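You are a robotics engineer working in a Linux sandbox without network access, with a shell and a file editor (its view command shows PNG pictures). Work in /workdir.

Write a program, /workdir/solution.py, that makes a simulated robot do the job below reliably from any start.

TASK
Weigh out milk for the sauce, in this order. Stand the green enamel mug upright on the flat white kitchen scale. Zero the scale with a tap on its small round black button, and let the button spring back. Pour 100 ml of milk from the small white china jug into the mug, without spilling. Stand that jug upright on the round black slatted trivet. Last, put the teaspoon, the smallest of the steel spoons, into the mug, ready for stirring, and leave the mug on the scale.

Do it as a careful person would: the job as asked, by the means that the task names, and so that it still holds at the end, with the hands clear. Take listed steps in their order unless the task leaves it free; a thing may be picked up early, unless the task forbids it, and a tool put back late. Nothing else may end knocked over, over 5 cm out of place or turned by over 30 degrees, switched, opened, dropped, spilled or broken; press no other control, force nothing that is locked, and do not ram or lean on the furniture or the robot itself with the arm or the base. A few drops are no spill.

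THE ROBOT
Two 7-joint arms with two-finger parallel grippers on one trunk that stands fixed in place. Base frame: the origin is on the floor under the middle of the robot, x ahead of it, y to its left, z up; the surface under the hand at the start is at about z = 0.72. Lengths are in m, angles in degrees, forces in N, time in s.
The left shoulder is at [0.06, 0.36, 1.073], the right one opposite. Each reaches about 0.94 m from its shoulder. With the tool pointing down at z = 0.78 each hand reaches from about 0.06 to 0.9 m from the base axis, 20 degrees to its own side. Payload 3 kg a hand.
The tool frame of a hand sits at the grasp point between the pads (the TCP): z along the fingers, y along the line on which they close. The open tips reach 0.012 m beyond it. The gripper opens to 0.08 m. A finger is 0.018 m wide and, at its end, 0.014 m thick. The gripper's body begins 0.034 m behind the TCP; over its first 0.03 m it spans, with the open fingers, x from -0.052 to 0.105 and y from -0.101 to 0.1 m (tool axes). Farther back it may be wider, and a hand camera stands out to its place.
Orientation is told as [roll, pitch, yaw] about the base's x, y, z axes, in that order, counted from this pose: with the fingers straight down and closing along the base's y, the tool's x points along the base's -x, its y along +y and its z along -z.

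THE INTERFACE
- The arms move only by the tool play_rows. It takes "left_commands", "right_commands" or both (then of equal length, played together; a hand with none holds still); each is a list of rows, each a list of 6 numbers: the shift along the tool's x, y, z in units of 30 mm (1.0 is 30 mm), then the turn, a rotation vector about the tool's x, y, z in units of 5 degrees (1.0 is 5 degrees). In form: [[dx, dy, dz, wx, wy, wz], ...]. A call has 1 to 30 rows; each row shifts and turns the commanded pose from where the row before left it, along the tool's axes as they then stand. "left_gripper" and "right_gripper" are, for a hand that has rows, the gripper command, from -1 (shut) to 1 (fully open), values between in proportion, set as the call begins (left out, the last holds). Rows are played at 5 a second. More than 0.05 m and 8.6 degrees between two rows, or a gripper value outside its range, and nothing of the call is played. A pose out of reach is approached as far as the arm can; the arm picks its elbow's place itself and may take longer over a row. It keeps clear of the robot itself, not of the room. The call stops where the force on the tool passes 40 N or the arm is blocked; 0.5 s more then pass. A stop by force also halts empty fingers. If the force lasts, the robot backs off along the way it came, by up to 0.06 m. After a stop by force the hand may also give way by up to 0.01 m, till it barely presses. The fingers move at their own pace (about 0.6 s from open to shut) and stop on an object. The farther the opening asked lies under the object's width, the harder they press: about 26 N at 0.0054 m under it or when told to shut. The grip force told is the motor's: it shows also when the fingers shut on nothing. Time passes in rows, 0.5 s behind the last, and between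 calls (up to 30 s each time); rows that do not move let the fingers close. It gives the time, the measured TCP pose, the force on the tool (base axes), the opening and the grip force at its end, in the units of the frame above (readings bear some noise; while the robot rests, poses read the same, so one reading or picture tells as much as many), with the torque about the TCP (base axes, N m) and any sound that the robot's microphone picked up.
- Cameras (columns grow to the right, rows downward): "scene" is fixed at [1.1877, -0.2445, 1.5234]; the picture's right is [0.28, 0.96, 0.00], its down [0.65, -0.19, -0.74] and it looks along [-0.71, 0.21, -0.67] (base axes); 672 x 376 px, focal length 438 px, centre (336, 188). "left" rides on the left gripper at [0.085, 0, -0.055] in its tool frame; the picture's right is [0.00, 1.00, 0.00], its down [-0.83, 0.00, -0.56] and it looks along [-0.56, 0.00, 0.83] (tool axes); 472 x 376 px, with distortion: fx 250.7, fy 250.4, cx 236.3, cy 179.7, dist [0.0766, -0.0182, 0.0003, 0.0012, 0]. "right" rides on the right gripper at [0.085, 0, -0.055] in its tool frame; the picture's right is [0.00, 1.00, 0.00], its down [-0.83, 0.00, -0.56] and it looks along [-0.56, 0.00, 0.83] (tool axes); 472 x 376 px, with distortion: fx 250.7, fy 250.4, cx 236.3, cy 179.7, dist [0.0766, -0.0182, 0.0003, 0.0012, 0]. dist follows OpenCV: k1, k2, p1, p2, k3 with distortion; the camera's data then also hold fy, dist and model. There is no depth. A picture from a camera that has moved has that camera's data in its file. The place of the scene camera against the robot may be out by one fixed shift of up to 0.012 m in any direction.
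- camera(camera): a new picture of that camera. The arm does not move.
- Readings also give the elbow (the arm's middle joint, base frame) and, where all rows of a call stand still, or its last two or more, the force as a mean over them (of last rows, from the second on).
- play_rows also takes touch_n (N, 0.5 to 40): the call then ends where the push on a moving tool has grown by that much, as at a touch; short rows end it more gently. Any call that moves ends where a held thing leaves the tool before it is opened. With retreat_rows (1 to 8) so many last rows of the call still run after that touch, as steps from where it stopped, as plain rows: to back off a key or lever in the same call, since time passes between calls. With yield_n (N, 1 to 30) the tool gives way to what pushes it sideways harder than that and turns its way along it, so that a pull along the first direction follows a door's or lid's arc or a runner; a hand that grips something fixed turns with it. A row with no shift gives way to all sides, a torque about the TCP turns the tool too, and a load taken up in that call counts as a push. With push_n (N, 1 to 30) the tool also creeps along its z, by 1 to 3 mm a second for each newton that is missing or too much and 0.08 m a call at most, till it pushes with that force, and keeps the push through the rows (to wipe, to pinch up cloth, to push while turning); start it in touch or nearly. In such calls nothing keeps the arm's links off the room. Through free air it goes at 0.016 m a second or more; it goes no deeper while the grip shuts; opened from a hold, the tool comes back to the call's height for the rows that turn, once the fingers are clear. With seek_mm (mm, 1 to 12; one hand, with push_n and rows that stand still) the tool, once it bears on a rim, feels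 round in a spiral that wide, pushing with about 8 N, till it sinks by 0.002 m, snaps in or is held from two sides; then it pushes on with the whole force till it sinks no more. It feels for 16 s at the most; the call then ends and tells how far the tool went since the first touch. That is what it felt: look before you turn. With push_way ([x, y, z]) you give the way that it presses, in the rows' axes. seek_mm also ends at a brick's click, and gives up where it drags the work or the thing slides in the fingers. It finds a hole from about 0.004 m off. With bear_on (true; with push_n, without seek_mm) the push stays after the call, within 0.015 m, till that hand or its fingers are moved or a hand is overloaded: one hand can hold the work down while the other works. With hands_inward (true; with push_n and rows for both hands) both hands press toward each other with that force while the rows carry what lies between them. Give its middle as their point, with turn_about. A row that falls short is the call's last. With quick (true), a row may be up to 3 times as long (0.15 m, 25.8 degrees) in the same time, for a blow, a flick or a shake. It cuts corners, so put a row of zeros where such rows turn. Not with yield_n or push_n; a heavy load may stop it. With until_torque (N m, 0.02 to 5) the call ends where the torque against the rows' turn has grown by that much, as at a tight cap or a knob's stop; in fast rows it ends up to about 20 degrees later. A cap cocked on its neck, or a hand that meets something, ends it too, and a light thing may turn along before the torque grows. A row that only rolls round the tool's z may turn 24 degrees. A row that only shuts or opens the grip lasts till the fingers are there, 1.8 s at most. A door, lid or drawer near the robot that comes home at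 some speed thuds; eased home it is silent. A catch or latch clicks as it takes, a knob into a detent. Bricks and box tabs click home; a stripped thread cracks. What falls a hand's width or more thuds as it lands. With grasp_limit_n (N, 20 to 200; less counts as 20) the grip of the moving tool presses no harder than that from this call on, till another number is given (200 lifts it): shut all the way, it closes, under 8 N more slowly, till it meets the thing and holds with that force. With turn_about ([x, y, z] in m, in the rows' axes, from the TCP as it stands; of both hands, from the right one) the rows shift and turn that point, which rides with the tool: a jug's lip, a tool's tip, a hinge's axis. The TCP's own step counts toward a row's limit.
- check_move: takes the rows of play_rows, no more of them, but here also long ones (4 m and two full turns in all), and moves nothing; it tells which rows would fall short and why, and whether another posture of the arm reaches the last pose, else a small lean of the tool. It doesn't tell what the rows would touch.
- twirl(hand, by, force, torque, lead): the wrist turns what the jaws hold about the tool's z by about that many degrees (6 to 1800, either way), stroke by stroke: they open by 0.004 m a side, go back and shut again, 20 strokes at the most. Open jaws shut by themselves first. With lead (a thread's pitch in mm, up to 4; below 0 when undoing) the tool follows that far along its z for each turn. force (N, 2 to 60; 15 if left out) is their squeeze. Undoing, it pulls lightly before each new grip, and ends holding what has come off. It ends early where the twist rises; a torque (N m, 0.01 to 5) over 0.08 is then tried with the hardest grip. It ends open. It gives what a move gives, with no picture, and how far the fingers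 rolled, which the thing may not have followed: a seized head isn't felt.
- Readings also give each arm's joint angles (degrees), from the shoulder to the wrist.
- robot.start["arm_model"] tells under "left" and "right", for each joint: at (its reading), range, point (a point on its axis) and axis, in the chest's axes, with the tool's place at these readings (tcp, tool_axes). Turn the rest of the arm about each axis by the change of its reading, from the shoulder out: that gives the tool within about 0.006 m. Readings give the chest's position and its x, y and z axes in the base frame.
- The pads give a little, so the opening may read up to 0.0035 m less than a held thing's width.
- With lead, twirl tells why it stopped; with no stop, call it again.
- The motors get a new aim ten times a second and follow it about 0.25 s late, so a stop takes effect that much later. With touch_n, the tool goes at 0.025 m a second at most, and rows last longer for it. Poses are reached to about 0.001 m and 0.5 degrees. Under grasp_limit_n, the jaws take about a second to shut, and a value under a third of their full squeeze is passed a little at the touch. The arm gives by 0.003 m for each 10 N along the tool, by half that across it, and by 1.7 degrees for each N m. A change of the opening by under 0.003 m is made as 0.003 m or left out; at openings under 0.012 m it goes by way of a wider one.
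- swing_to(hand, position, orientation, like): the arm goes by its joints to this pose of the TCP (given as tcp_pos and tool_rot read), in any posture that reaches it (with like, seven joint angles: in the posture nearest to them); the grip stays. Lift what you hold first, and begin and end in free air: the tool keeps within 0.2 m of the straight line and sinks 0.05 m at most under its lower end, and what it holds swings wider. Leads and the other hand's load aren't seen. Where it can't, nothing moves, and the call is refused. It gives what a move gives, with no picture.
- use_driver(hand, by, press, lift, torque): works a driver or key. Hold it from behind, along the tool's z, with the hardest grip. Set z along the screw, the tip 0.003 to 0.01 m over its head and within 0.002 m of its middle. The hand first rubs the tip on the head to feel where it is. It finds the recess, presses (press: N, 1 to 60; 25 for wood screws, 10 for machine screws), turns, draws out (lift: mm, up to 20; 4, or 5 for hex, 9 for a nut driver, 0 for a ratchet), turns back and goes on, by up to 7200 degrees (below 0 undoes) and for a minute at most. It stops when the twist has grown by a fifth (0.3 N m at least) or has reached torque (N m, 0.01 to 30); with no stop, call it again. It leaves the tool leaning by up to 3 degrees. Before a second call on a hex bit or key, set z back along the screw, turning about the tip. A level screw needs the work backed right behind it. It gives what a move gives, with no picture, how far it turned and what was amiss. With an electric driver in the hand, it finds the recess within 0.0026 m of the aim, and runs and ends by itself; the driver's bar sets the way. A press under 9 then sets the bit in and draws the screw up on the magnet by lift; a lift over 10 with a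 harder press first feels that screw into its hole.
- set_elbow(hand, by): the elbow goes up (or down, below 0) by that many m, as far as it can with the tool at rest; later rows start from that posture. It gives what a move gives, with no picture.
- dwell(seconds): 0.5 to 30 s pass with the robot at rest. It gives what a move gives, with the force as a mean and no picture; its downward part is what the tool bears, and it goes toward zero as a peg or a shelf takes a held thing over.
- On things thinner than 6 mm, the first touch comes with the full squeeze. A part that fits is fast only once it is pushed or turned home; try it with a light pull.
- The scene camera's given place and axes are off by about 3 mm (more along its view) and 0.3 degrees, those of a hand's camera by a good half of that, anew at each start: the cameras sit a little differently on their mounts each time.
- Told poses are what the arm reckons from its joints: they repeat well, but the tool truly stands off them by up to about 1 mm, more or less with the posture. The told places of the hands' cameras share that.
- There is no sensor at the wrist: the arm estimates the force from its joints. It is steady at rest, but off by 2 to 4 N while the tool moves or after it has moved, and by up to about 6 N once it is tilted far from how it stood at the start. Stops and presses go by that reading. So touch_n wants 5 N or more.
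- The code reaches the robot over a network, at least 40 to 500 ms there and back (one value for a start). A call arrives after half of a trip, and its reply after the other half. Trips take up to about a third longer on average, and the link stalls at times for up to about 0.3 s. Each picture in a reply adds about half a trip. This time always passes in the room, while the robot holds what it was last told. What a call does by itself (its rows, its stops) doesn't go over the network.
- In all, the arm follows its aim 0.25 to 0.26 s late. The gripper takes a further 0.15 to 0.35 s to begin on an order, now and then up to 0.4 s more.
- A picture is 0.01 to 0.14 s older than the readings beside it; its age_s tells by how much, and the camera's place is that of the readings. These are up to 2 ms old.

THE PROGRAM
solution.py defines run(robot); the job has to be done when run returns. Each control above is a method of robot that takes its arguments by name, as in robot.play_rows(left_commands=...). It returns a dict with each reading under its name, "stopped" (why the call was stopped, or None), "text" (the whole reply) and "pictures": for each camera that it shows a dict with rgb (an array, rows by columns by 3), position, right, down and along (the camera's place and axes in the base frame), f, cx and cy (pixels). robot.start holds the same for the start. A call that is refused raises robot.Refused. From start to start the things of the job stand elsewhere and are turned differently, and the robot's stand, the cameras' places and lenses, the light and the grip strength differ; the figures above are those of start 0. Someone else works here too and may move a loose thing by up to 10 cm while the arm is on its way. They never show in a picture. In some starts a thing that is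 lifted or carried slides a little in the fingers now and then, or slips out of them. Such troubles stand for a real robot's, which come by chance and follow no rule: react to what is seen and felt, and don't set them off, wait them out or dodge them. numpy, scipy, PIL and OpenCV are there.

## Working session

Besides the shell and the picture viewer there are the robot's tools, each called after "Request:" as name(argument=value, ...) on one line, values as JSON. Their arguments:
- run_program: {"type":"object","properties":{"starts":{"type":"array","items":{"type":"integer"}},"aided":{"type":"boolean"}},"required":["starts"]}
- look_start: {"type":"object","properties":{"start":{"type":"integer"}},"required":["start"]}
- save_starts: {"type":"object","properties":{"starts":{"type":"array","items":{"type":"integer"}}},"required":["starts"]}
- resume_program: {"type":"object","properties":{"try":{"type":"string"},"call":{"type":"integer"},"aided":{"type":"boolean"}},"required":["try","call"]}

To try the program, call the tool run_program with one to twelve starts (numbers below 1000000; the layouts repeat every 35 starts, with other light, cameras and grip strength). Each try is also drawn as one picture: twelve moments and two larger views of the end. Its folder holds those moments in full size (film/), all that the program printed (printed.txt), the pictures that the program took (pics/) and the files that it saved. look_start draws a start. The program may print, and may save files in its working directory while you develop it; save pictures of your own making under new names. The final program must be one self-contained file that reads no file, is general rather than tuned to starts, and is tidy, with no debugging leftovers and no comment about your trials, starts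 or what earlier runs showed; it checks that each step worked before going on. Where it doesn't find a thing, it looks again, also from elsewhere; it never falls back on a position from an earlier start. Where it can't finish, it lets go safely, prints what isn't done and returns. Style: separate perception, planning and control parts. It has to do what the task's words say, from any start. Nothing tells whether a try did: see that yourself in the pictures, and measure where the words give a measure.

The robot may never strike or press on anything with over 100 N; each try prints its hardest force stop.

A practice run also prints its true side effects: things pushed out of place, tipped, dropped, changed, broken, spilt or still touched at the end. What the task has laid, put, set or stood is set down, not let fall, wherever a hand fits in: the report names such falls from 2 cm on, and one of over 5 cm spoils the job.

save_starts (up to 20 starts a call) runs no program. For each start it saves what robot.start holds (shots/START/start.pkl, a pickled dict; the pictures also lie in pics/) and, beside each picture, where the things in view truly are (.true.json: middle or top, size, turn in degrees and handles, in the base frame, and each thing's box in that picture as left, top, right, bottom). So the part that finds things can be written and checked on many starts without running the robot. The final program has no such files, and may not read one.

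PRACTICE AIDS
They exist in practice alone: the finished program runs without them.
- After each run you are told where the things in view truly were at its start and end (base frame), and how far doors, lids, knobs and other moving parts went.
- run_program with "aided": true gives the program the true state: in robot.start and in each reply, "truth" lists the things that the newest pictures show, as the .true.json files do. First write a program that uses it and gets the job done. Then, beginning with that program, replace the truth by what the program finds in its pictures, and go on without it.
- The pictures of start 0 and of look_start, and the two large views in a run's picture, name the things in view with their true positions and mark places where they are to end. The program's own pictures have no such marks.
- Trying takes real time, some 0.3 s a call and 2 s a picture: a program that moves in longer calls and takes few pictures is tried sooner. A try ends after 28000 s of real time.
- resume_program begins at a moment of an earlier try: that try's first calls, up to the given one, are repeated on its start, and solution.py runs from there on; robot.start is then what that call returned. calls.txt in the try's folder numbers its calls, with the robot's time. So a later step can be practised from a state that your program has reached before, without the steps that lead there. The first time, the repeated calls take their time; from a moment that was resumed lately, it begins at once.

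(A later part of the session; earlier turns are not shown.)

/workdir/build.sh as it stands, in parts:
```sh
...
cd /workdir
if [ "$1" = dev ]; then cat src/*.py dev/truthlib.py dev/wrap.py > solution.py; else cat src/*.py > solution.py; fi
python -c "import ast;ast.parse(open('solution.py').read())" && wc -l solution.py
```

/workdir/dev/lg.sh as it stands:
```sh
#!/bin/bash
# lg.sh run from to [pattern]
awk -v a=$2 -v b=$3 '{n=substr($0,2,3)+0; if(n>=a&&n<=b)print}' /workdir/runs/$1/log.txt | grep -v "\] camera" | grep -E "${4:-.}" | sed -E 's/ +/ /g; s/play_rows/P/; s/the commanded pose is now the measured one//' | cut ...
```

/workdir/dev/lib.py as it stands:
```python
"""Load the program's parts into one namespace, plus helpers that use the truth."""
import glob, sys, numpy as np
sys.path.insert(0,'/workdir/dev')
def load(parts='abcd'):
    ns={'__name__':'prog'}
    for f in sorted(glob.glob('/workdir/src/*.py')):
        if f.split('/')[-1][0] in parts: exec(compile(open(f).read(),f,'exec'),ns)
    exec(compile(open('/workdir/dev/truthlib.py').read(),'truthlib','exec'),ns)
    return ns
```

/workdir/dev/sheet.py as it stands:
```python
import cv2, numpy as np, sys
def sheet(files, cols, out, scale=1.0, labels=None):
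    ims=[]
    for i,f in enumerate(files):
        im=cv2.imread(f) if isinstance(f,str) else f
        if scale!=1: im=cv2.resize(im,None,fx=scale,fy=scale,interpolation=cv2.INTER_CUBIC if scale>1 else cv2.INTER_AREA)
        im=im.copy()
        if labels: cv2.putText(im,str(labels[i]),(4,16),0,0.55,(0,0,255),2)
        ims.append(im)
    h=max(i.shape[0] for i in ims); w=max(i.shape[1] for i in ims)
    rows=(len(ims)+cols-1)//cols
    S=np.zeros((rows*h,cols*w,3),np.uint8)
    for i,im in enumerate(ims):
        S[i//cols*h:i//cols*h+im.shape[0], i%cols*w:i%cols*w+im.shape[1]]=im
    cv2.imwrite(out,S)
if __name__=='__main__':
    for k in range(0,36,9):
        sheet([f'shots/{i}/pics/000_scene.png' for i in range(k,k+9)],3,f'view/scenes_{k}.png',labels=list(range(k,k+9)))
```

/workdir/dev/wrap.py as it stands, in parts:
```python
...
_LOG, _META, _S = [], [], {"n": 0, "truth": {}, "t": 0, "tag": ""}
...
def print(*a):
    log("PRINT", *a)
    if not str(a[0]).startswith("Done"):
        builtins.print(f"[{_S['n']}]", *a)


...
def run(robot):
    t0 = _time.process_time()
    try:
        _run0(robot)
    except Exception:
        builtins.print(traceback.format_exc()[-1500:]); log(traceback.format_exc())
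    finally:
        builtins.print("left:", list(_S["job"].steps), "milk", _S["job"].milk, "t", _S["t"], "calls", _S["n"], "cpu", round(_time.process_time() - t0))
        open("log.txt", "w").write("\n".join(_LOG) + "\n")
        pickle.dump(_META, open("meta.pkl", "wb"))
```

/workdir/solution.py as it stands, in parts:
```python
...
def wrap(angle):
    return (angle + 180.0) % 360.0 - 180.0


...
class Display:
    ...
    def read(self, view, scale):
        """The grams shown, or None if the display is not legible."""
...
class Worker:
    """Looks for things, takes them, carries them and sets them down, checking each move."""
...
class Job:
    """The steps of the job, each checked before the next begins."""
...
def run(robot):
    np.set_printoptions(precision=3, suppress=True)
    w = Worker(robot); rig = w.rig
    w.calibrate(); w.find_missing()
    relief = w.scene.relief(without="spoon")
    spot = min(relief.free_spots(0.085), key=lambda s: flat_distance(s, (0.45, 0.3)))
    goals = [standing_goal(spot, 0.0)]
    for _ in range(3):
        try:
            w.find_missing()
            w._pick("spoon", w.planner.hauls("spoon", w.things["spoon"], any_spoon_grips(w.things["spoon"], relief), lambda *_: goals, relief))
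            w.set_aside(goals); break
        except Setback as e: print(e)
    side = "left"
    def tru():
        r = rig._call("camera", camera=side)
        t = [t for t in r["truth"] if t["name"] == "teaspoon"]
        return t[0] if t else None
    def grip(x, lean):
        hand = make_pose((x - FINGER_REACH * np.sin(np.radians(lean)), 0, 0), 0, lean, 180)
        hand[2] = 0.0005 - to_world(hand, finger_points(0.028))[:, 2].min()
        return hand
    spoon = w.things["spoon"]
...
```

Request:
run_program(starts=[79,80,83,71], aided=true)

```text
start 79: the program crashed; ended at 111 s after 46 calls; force stops 1, the hardest at 40 N; side effects: none; picture: runs/018_start79/film.png
truly, at the start (base frame, m): enamel mug middle [0.426, -0.058, 0.76], turned 77.0 degrees; kitchen scale pan top [0.743, 0.045, 0.738], turned -90.0 degrees; kitchen scale tare button middle [0.639, -0.01, 0.739], slid to -0.0 (shut 0.0, open 0.002); milk jug middle [0.462, -0.18, 0.77], turned 180.0 degrees; trivet top [0.391, -0.339, 0.738], turned -84.0 degrees; teaspoon middle [0.38, 0.344, 0.727], turned 127.0 degrees; groundnut bowl middle [0.675, -0.15, 0.754], turned 180.0 degrees; salt dish middle [0.785, -0.32, 0.743], turned 180.0 degrees; mortar middle [0.825, -0.175, 0.765], turned 180.0 degrees; ladle middle [0.76, 0.3, 0.764], turned 180.0 degrees; bowl of boiled managu middle [0.755, -0.5, 0.76], turned 180.0 degrees; serving spoon middle [0.76, 0.2, 0.731], turned 180.0 degrees; trivet middle [0.391, -0.339, 0.729], turned -84.0 degrees
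truly, at the end (base frame, m): enamel mug middle [0.426, -0.058, 0.76], turned 77.0 degrees; kitchen scale pan top [0.743, 0.045, 0.738], turned -90.0 degrees; kitchen scale tare button middle [0.639, -0.01, 0.739], slid to -0.0 (shut 0.0, open 0.002); milk jug middle [0.462, -0.18, 0.77], turned 180.0 degrees; trivet top [0.391, -0.339, 0.738], turned -84.0 degrees; teaspoon middle [0.46, 0.281, 0.727], turned 0.0 degrees; trivet middle [0.391, -0.339, 0.729], turned -84.0 degrees
truly, parts that move: kitchen scale tare button slides from 0 (shut) to 2 (open) mm: -0 at the start, -0 to -0 on the way, -0 at the end
the spoon is not in view
Traceback (most recent call last):
  File "solution.py", line 1924, in run
    w.enter(w.planner.rank(side, [Option(0, np.array([w.planner.arms[side].entry(g), raised(g, 0.1), g]), None)]))
    ~~~~~~~^^^^^^^^^^^^^^^^^^^^^^^^^^^^^^^^^^^^^^^^^^^^^^^^^^^^^^^^^^^^^^^^^^^^^^^^^^^^^^^^^^^^^^^^^^^^^^^^^^^^^^^
  File "solution.py", line 1457, in enter
    raise Setback("the arms find no way there")
<run_path>.Setback: the arms find no way there

start 80: the program ran to its end; ended at 342 s after 137 calls; force stops 0; side effects: none; picture: runs/018_start80/film.png
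truly, at the start (base frame, m): enamel mug middle [0.412, 0.151, 0.76], turned -144.0 degrees; kitchen scale pan top [0.643, 0.145, 0.738], turned -90.0 degrees; kitchen scale tare button middle [0.539, 0.09, 0.739], slid to -0.0 (shut 0.0, open 0.002); milk jug middle [0.407, -0.053, 0.77], turned 129.0 degrees; trivet top [0.401, -0.274, 0.738], turned 136.0 degrees; teaspoon middle [0.338, 0.5, 0.727], turned 119.0 degrees; mortar middle [0.725, -0.075, 0.765], turned 180.0 degrees; groundnut bowl middle [0.575, -0.05, 0.754], turned 180.0 degrees; salt dish middle [0.685, -0.22, 0.743], turned 180.0 degrees; ladle middle [0.66, 0.4, 0.764], turned 180.0 degrees; serving spoon middle [0.66, 0.3, 0.731], turned 180.0 degrees; bowl of boiled managu middle [0.655, -0.4, 0.76], turned 180.0 degrees; trivet middle [0.401, -0.274, 0.729], turned 136.0 degrees; kitchen scale middle [0.625, 0.145, 0.729], turned -90.0 degrees
truly, at the end (base frame, m): enamel mug middle [0.412, 0.151, 0.76], turned -144.0 degrees; kitchen scale pan top [0.643, 0.145, 0.738], turned -90.0 degrees; kitchen scale tare button middle [0.539, 0.09, 0.739], slid to -0.0 (shut 0.0, open 0.002); milk jug middle [0.407, -0.053, 0.77], turned 129.0 degrees; trivet top [0.401, -0.274, 0.738], turned 136.0 degrees; teaspoon middle [0.42, 0.319, 0.727], turned 0.0 degrees; ladle middle [0.66, 0.4, 0.764], turned 180.0 degrees; serving spoon middle [0.66, 0.3, 0.731], turned 180.0 degrees; kitchen scale middle [0.625, 0.145, 0.729], turned -90.0 degrees; groundnut bowl middle [0.575, -0.05, 0.754], turned 180.0 degrees; pestle middle [0.775, 0.13, 0.739], turned -85.0 degrees; trivet middle [0.401, -0.274, 0.729], turned 136.0 degrees
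truly, parts that move: kitchen scale tare button slides from 0 (shut) to 2 (open) mm: -0 at the start, -0 to -0 on the way, -0 at the end
x -0.012 tilt0 0 w 0.0065 g 25.9 lift 0 back 0 w 0.0065 ok True
x -0.022 tilt0 0 w 0.0065 g 25.8
x -0.022 tilt0 0 w 0.0065 g 25.9 lift 0 back 0 w 0.0065 ok True
x -0.032 tilt0 13 w 0.0067 g 25.9 lift 14 back 13 w 0.0 ok False
x -0.032 tilt0 13 w 0.0069 g 26.5 lift 14 back 14 w 0.0067 ok True
x -0.012 tilt0 13 w 0.006 g 25.9 lift 13 back 14 w 0.006 ok True
x -0.022 tilt0 3 w 0.0065 g 25.8 lift 3 back 0 w 0.0 ok False
x -0.044 tilt0 0 w 0.0081 g 26.5 lift 0 back 2 w 0.0081 ok True
x -0.022 tilt0 3 w 0.0065 g 25.9 lift 2 back 3 w 0.0065 ok True

start 83: the program ran to its end; ended at 409 s after 156 calls; force stops 0; side effects: none; picture: runs/018_start83/film.png
truly, at the start (base frame, m): enamel mug middle [0.424, 0.352, 0.76], turned -174.0 degrees; kitchen scale pan top [0.643, 0.145, 0.738], turned -90.0 degrees; kitchen scale tare button middle [0.539, 0.09, 0.739], slid to -0.0 (shut 0.0, open 0.002); milk jug middle [0.56, -0.231, 0.77], turned 179.0 degrees; trivet top [0.375, -0.261, 0.738], turned 168.0 degrees; teaspoon middle [0.396, 0.122, 0.727], turned 130.0 degrees; groundnut bowl middle [0.575, -0.05, 0.754], turned 180.0 degrees; trivet middle [0.375, -0.261, 0.729], turned 168.0 degrees; ladle middle [0.66, 0.4, 0.764], turned 180.0 degrees; serving spoon middle [0.66, 0.3, 0.731], turned 180.0 degrees; mortar middle [0.725, -0.075, 0.765], turned 180.0 degrees; kitchen scale middle [0.625, 0.145, 0.729], turned -90.0 degrees
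truly, at the end (base frame, m): enamel mug middle [0.424, 0.352, 0.76], turned -174.0 degrees; kitchen scale pan top [0.643, 0.145, 0.738], turned -90.0 degrees; kitchen scale tare button middle [0.539, 0.09, 0.739], slid to -0.0 (shut 0.0, open 0.002); milk jug middle [0.56, -0.231, 0.77], turned 179.0 degrees; trivet top [0.375, -0.261, 0.738], turned 168.0 degrees; teaspoon middle [0.42, 0.198, 0.727], turned 0.0 degrees; kitchen scale middle [0.625, 0.145, 0.729], turned -90.0 degrees; serving spoon middle [0.66, 0.3, 0.731], turned 180.0 degrees; ladle middle [0.66, 0.4, 0.764], turned 180.0 degrees; groundnut bowl middle [0.575, -0.05, 0.754], turned 180.0 degrees; pestle middle [0.775, 0.13, 0.739], turned -85.0 degrees; mortar middle [0.725, -0.075, 0.765], turned 180.0 degrees; trivet middle [0.375, -0.261, 0.729], turned 168.0 degrees
truly, parts that move: kitchen scale tare button slides from 0 (shut) to 2 (open) mm: -0 at the start, -0 to -0 on the way, -0 at the end; front left ring knob turns from 0 (shut) to 160 (open) degrees: 0 at the start, 0 to 0 on the way, 0 at the end; back left ring knob turns from 0 (shut) to 160 (open) degrees: 0 at the start, 0 to 0 on the way, 0 at the end
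x -0.012 tilt0 0 w 0.0062 g 35.9 lift 1 back 1 w 0.0062 ok True
x -0.022 tilt0 0 w 0.0064 g 35.8 lift 1 back 0 w 0.0064 ok True
x -0.022 tilt0 13 w 0.0062 g 36.0 lift 8 back 9 w 0.0062 ok True
x -0.032 tilt0 13 w 0.0068 g 35.9 lift 13 back 14 w 0.0068 ok True
x -0.032 tilt0 5 w 0.007 g 36.0 lift 5 back 5 w 0.007 ok True
x -0.012 tilt0 0 w 0.0062 g 36.2 lift 2 back 2 w 0.0062 ok True
x -0.022 tilt0 18 w 0.006 g 36.5 lift 18 back 19 w 0.006 ok True
x -0.044 tilt0 5 w 0.008 g 35.9 lift 5 back 5 w 0.008 ok True
x -0.022 tilt0 0 w 0.0064 g 35.9 lift 0 back 1 w 0.0064 ok True

start 71: the program ran to its end; ended at 370 s after 146 calls; force stops 0; side effects: none; picture: runs/018_start71/film.png
truly, at the start (base frame, m): enamel mug middle [0.288, 0.118, 0.76], turned -169.0 degrees; kitchen scale pan top [0.643, 0.095, 0.738], turned -90.0 degrees; kitchen scale tare button middle [0.539, 0.04, 0.739], slid to -0.0 (shut 0.0, open 0.002); milk jug middle [0.317, -0.043, 0.77], turned 20.0 degrees; trivet top [0.367, -0.466, 0.738], turned 143.0 degrees; teaspoon middle [0.423, 0.247, 0.727], turned -112.0 degrees; ladle middle [0.66, 0.35, 0.764], turned 180.0 degrees; serving spoon middle [0.66, 0.25, 0.731], turned 180.0 degrees; groundnut bowl middle [0.575, -0.1, 0.754], turned 180.0 degrees; kitchen scale middle [0.625, 0.095, 0.729], turned -90.0 degrees; mortar middle [0.725, -0.125, 0.765], turned 180.0 degrees; salt dish middle [0.685, -0.27, 0.743], turned 180.0 degrees
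truly, at the end (base frame, m): enamel mug middle [0.288, 0.118, 0.76], turned -169.0 degrees; kitchen scale pan top [0.643, 0.095, 0.738], turned -90.0 degrees; kitchen scale tare button middle [0.539, 0.04, 0.739], slid to -0.0 (shut 0.0, open 0.002); milk jug middle [0.317, -0.043, 0.77], turned 20.0 degrees; trivet top [0.367, -0.466, 0.738], turned 143.0 degrees; teaspoon middle [0.42, 0.28, 0.727], turned 0.0 degrees; ladle middle [0.66, 0.35, 0.764], turned 180.0 degrees; serving spoon middle [0.66, 0.25, 0.731], turned 180.0 degrees; kitchen scale middle [0.625, 0.095, 0.729], turned -90.0 degrees; trivet middle [0.367, -0.466, 0.729], turned 143.0 degrees; groundnut bowl middle [0.575, -0.1, 0.754], turned 180.0 degrees; pestle middle [0.775, 0.08, 0.739], turned -85.0 degrees
truly, parts that move: kitchen scale tare button slides from 0 (shut) to 2 (open) mm: -0 at the start, -0 to -0 on the way, -0 at the end
x -0.012 tilt0 0 w 0.0062 g 22.0 lift 0 back 0 w 0.0062 ok True
x -0.022 tilt0 5 w 0.0068 g 21.9 lift 5 back 5 w 0.0068 ok True
x -0.022 tilt0 18 w 0.0065 g 21.7 lift 18 back 18 w 0.0065 ok True
x -0.032 tilt0 5 w 0.0073 g 21.7 lift 5 back 4 w 0.0073 ok True
x -0.032 tilt0 18 w 0.007 g 22.0 lift 18 back 19 w 0.007 ok True
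x -0.012 tilt0 3 w 0.0065 g 22.0 lift 3 back 3 w 0.0065 ok True
x -0.022 tilt0 0 w 0.0068 g 21.9 lift 0 back 0 w 0.0065 ok True
x -0.044 tilt0 5 w 0.0083 g 22.5 lift 4 back 4 w 0.0083 ok True
x -0.022 tilt0 0 w 0.0065 g 22.0 lift 1 back 1 w 0.0065 ok True
```

```bash
cd /workdir && cut -c1-260 runs/018_start79/calls.txt | tail -36; ls runs/018_start79/pics | grep png | tr '\n' ' '
```

```text
11 15.1 s camera
12 18.0 s play_rows
13 51.0 s swing_to
14 53.0 s play_rows
15 53.0 s camera
16 55.0 s play_rows
17 55.1 s camera
18 58.9 s play_rows
19 61.9 s swing_to
20 64.0 s swing_to
21 66.3 s play_rows
22 66.4 s camera
23 70.0 s play_rows
24 72.8 s swing_to
25 74.8 s play_rows
26 74.9 s camera
27 76.9 s play_rows
28 77.0 s camera
29 79.9 s play_rows
30 81.6 s play_rows
31 81.7 s camera
32 83.5 s play_rows
33 83.5 s camera
34 85.6 s play_rows
35 85.7 s camera
36 90.7 s play_rows
37 90.7 s camera
38 93.7 s play_rows
39 93.8 s camera
40 95.6 s play_rows
41 98.4 s play_rows
42 100.2 s play_rows
43 103.2 s play_rows
44 103.2 s camera
45 106.0 s play_rows
46 111.3 s swing_to
000_left.png 000_right.png 000_scene.png 002_left.png 004_right.png 005_left.png 006_right.png 009_left.png 013_right.png 019_right.png 021_right.png 028_left.png 033_left.png 036_left.png 039_left.png 042_left.png 044_left.png 047_left.png 049_left.png 055_left.png 
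```

View /workdir/runs/018_start79/film.png

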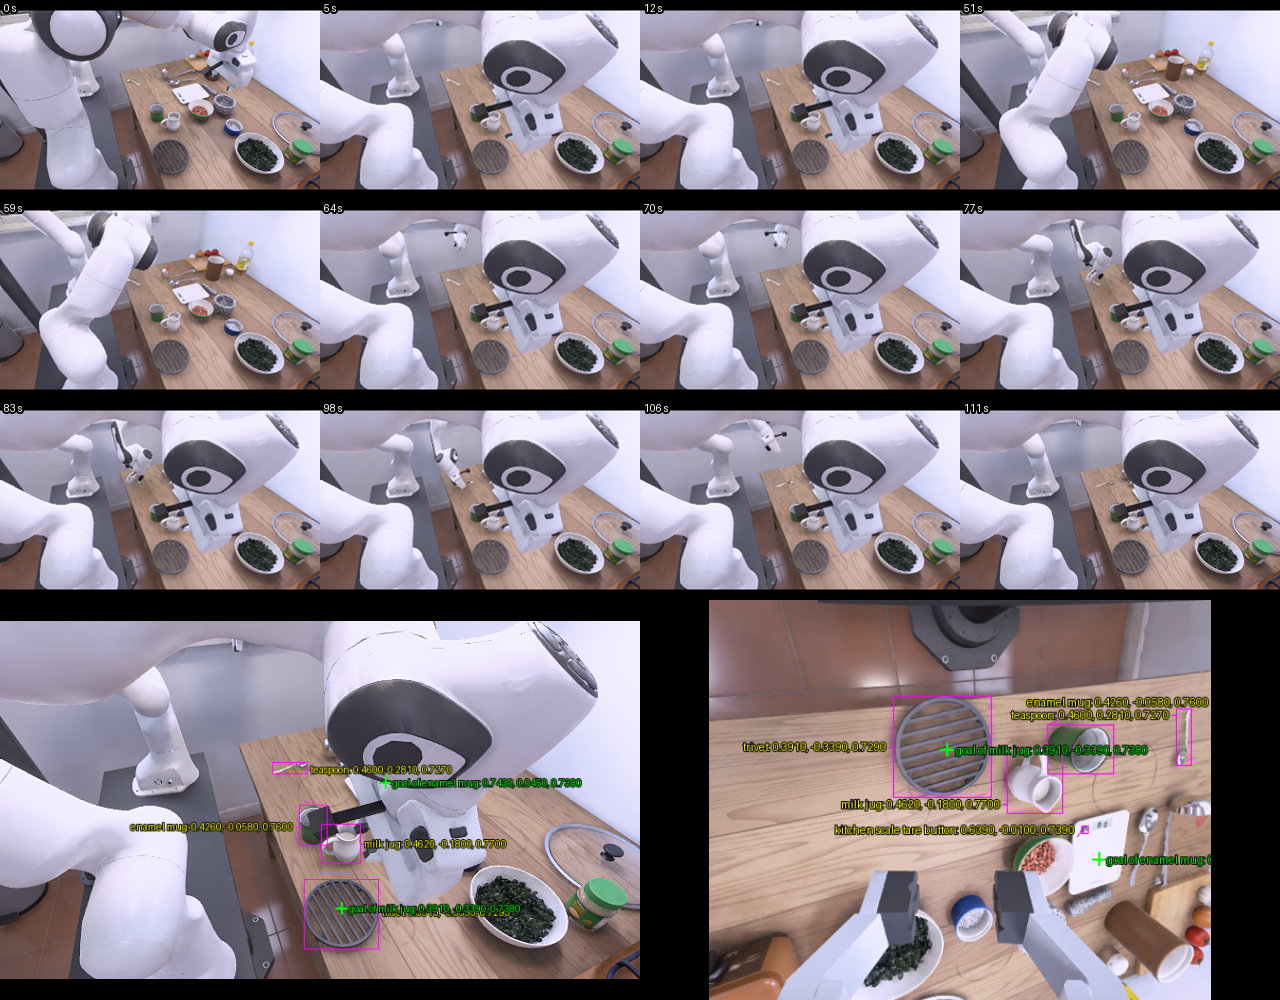

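```bash
cd /workdir && ls runs/018_start79 && cp solution.py /tmp/spoontest.py && python - <<'EOF'
s=open('/tmp/spoontest.py').read()
s=s[:s.index('    side = "left"\n    def tru')]
w=open('dev/wrap.py').read().replace('''builtins.print("left:", list(_S["job"].steps), "milk", _S["job"].milk, "t", _S["t"], "calls", _S["n"], "cpu", round(_time.process_time() - t0))''','pass')
open('solution.py','w').write(s.replace('w = Worker(robot); rig = w.rig','w = Job(robot).worker; rig = w.rig')+w)
EOF
```

```text
calls.txt
film
film.png
pics
printed.txt
solution.py
```

Request:
run_program(starts=[79], aided=true)

```text
start 79: the program ran to its end; ended at 102 s after 44 calls; force stops 0; side effects: none; picture: runs/019_start79/film.png
truly, at the start (base frame, m): enamel mug middle [0.426, -0.058, 0.76], turned 77.0 degrees; kitchen scale pan top [0.743, 0.045, 0.738], turned -90.0 degrees; kitchen scale tare button middle [0.639, -0.01, 0.739], slid to -0.0 (shut 0.0, open 0.002); milk jug middle [0.462, -0.18, 0.77], turned 180.0 degrees; trivet top [0.391, -0.339, 0.738], turned -84.0 degrees; teaspoon middle [0.38, 0.344, 0.727], turned 127.0 degrees; groundnut bowl middle [0.675, -0.15, 0.754], turned 180.0 degrees; salt dish middle [0.785, -0.32, 0.743], turned 180.0 degrees; mortar middle [0.825, -0.175, 0.765], turned 180.0 degrees; ladle middle [0.76, 0.3, 0.764], turned 180.0 degrees; bowl of boiled managu middle [0.755, -0.5, 0.76], turned 180.0 degrees; serving spoon middle [0.76, 0.2, 0.731], turned 180.0 degrees; trivet middle [0.391, -0.339, 0.729], turned -84.0 degrees
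truly, at the end (base frame, m): enamel mug middle [0.426, -0.058, 0.76], turned 77.0 degrees; kitchen scale pan top [0.743, 0.045, 0.738], turned -90.0 degrees; kitchen scale tare button middle [0.639, -0.01, 0.739], slid to -0.0 (shut 0.0, open 0.002); milk jug middle [0.462, -0.18, 0.77], turned 180.0 degrees; trivet top [0.391, -0.339, 0.738], turned -84.0 degrees; teaspoon middle [0.46, 0.282, 0.727], turned 0.0 degrees; ladle middle [0.76, 0.3, 0.764], turned 180.0 degrees; serving spoon middle [0.76, 0.2, 0.731], turned 180.0 degrees; kitchen scale middle [0.725, 0.045, 0.729], turned -90.0 degrees; trivet middle [0.391, -0.339, 0.729], turned -84.0 degrees
truly, parts that move: kitchen scale tare button slides from 0 (shut) to 2 (open) mm: -0 at the start, -0 to -0 on the way, -0 at the end
[17] the spoon is not in view
```

```bash
cd /workdir && W=210 dev/lg.sh 019_start79 12 60; cd dev; python runlib.py 3 019_start79:15s,17s
```

```text
[ 12 15.8] P right 11 {} -> [0.3602, -0.4505, 1.1297, 20.0, 14.2, 0.0] w 0.08 g 0.2 F [-1.0, 1.1, 1.0] q [-7, -32, -15, 138, 7, 92, -17] 
[ 12 15.8] SEE scale 0.86 [ 0.727 0.044 0.72 0. -0. -0.551] notruth
[ 12 15.8] SEE trivet 0.67 [ 0.391 -0.339 0.72 0. -0. 0. ] err [-0.5 0.1 0. ] [0. 0. 0.] tilt 0
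[ 12 15.8] SEE mug 0.65 [ 0.423 -0.073 0.72 0. -0. 76.576] err [1.1 0.3 0. ] [ 0. 0. -0.4] tilt 0
[ 12 15.8] SEE jug 0.78 [ 0.48 -0.18 0.72 0. -0. -0.158] err [0.8 0.1 0. ] [ 0. 0. -0.2] tilt 0
[ 12 15.8] SEE spoon 0.74 [ 0.382 0.343 0.72 0. -0. 127.68 ] err [ 2. -1.1 0. ] [0. 0. 0.7] tilt 0
[ 13 48.8] swing_to right 0 {} -> [0.3787, 0.3073, 0.9994, 0.1, -19.8, 127.7] w 0.08 g 0.0 F [0.5, -0.7, 1.3] q [24, 46, 51, 83, -19, 56, -56] 
[ 13 48.8] PLAN right 5.0 of 3 [ -0.014 0. 0.015 0. -20. 0. ] [ 24. 46. 51. 83. -18. 56. -57.]
[ 14 50.8] P right 7 {'right_gripper': -0.30000000000000004} -> [0.3908, 0.3327, 0.8351, -0.1, -20.1, 127.9] w 0.028 g 0.1 F [-0.5, 0.0, 2.8] q [32, 63, 42, 76, -24, 46, -59] 
[ 15 50.8] SEE spoon 0.74 [ 0.382 0.342 0.72 0. -0. 127.346] err [ 1.8 -1.7 0. ] [0. 0. 0.3] tilt 0
[ 16 52.9] P right 6 {'right_gripper': -0.30000000000000004} -> [0.3904, 0.3318, 0.7701, -0.1, -20.1, 127.4] w 0.028 g 0.0 F [-0.9, -0.1, 3.4] q [34, 69, 39, 73, -25, 42, -59] 
[ 17 52.9] SEE spoon 0.45 [ 0.38 0.343 0.72 0. -0. 128.121] err [-0.4 -0.6 0. ] [0. 0. 1.1] tilt 0
[ 17 52.9] PRINT the spoon is not in view
[ 18 56.8] P right 11 {} -> [0.3796, 0.3076, 0.9999, -0.1, -20.0, 127.4] w 0.028 g 0.1 F [-0.6, 0.7, 0.0] q [24, 46, 51, 84, -19, 56, -56] 
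[ 19 59.9] swing_to right 0 {} -> [0.3594, -0.4504, 1.1306, 20.1, 13.8, -0.1] w 0.028 g 0.1 F [0.7, 1.5, 1.7] q [-8, -32, -15, 139, 7, 92, -17] 
[ 20 62.1] swing_to left 0 {} -> [0.4391, 0.3391, 0.9998, -0.1, 24.3, -3.2] w 0.08 g 0.1 F [2.2, 0.6, 0.4] q [10, -9, -7, 137, -1, 76, 1] 
[ 20 62.1] PLAN left 0.0 of 6 [ 10. -9. -7. 137. -1. 76. 1.]
[ 21 64.4] P left 5 {'left_gripper': 1.0} -> [0.3847, 0.3421, 0.9305, -0.1, 24.3, -3.2] w 0.08 g 0.1 F [0.6, 0.2, 1.2] q [10, -11, -7, 151, -1, 64, 1] 
[ 22 64.4] SEE spoon 0.84 [ 0.381 0.344 0.72 0. -0. 127.64 ] err [ 1.4 -0.5 0. ] [0. 0. 0.6] tilt 0
[ 23 68.1] P left 7 {} -> [0.4403, 0.3391, 1.0008, -0.1, 24.4, -3.2] w 0.08 g 0.0 F [0.4, 0.1, -0.1] q [10, -9, -6, 137, -1, 76, 1] 
[ 24 70.9] swing_to left 0 {} -> [0.4387, 0.3263, 1.0001, 0.0, 30.0, -52.1] w 0.08 g 0.1 F [-0.4, 0.1, -0.1] q [83, -24, -66, 137, -35, 85, -14] 
[ 24 70.9] PLAN left 7.0 of 2 [ -0.016 0. 0.015 0. 30. 180. ] [ 87. -27. -68. 137. -37. 87. -12.]
[ 25 72.9] P left 7 {'left_gripper': -0.30000000000000004} -> [0.3914, 0.3315, 0.8346, -0.1, 30.2, -52.5] w 0.028 g 0.0 F [-0.2, 0.2, 0.0] q [121, -18, -111, 150, -43, 58, -6] 
[ 26 72.9] SEE spoon 0.88 [ 0.382 0.343 0.72 0. -0. 127.607] err [ 1.5 -1.2 0. ] [0. 0. 0.6] tilt 0
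[ 27 75.0] P left 6 {'left_gripper': -0.30000000000000004} -> [0.3909, 0.3305, 0.7704, -0.1, 30.1, -52.5] w 0.028 g 0.1 F [0.3, 0.3, -0.7] q [133, -32, -127, 146, -58, 58, 5] 
[ 28 75.0] SEE spoon 0.89 [ 0.381 0.343 0.72 0. -0. 127.486] err [ 1.2 -1.1 0. ] [0. 0. 0.5] tilt 0
[ 29 77.8] P left 10 {'touch_n': 8} -> [0.3912, 0.3308, 0.735, -0.1, 30.1, -52.9] w 0.028 g 0.0 F [0.3, 0.9, 0.3] q [138, -38, -133, 144, -64, 57, 9] 
[ 30 79.6] P left 4 {'left_gripper': -1.0} -> [0.3913, 0.3308, 0.7349, -0.1, 30.1, -52.9] w 0.0063 g 28.1 F [0.5, 1.1, 0.2] q [138, -38, -133, 144, -64, 57, 9] 
[ 31 79.6] HOLD spoon 0.71 [ -0.014 -0. 0.027 -0. 20.843 180. ] err [-0.5 1.1 -9.4] [ 0.1 -9.3 -0.9] tilt 1
[ 32 81.7] P left 5 {} -> [0.3909, 0.3309, 0.7555, -0.1, 30.1, -52.9] w 0.0063 g 28.2 F [-0.6, 0.3, -1.0] q [136, -34, -130, 145, -60, 57, 7] 
[ 33 81.7] HOLD spoon 0.85 [ -0.014 -0. 0.027 -0. 20.843 180. ] err [-0.9 1.2 -8.8] [ 0.1 -9.3 -0.9] tilt 1
[ 34 83.8] P left 6 {} -> [0.3907, 0.3306, 0.7853, -0.1, 30.1, -52.9] w 0.0063 g 27.9 F [0.8, 0.9, -1.9] q [131, -29, -124, 147, -55, 58, 3] 
[ 35 83.8] HOLD spoon 0.87 [ -0.014 -0. 0.027 -0. 20.843 180. ] err [-0.1 0.9 -9. ] [ 0.1 -9.3 -0.9] tilt 1
[ 36 88.9] P left 21 {} -> [0.4436, 0.2802, 0.8305, 0.0, 30.0, -179.9] w 0.0063 g 28.3 F [-2.5, 1.3, 0.1] q [126, -14, -124, 152, -136, 16, -48] 
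[ 37 88.9] HOLD spoon 0.89 [ -0.014 -0. 0.027 -0. 20.843 180. ] err [ 1.5 -1.8 -8.9] [-0. -9.2 0.1] tilt 1
[ 38 91.9] P left 11 {} -> [0.4433, 0.2803, 0.7608, 0.0, 30.0, -180.0] w 0.0063 g 28.0 F [-1.5, 0.9, 0.0] q [131, -32, -132, 150, -143, 30, -50] 
[ 39 91.9] HOLD spoon 0.89 [ -0.014 -0. 0.027 -0. 20.843 180. ] err [ 1.2 -1.7 -8.6] [-0. -9.2 0. ] tilt 1
[ 40 93.7] P left 5 {'touch_n': 8} -> [0.4437, 0.2806, 0.7478, 0.0, 30.0, -180.0] w 0.0063 g 28.4 F [-1.7, 1.0, 0.9] q [133, -35, -134, 149, -145, 32, -49] 
[ 41 96.7] P left 12 {'touch_n': 6} -> [0.4439, 0.2808, 0.7354, 0.0, 30.0, -179.9] w 0.0063 g 28.2 F [-2.8, 1.4, 4.1] q [134, -38, -136, 148, -146, 34, -49] STOP stopped in row 12 (left hand): the force on the 
[ 41 96.7] move short [-0. 0.001 0.003 -0. 0. 0.1 ]
[ 42 98.5] P left 4 {'left_gripper': -0.30000000000000004} -> [0.4439, 0.2807, 0.7354, 0.0, 30.0, -179.9] w 0.0283 g 0.0 F [-1.1, 0.7, 0.8] q [134, -38, -136, 148, -146, 34, -49] 
[ 43 101.5] P left 12 {} -> [0.4258, 0.2799, 0.8309, 0.0, 29.9, -179.9] w 0.0283 g 0.1 F [-0.9, 0.6, -0.6] q [123, -12, -120, 155, -138, 16, -44] 
[ 44 101.5] SEE spoon 0.91 [ 0.46 0.281 0.72 0. -0. -0.032] err [-0.2 -1.4 0. ] [ 0. 0. -0.] tilt 0
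```

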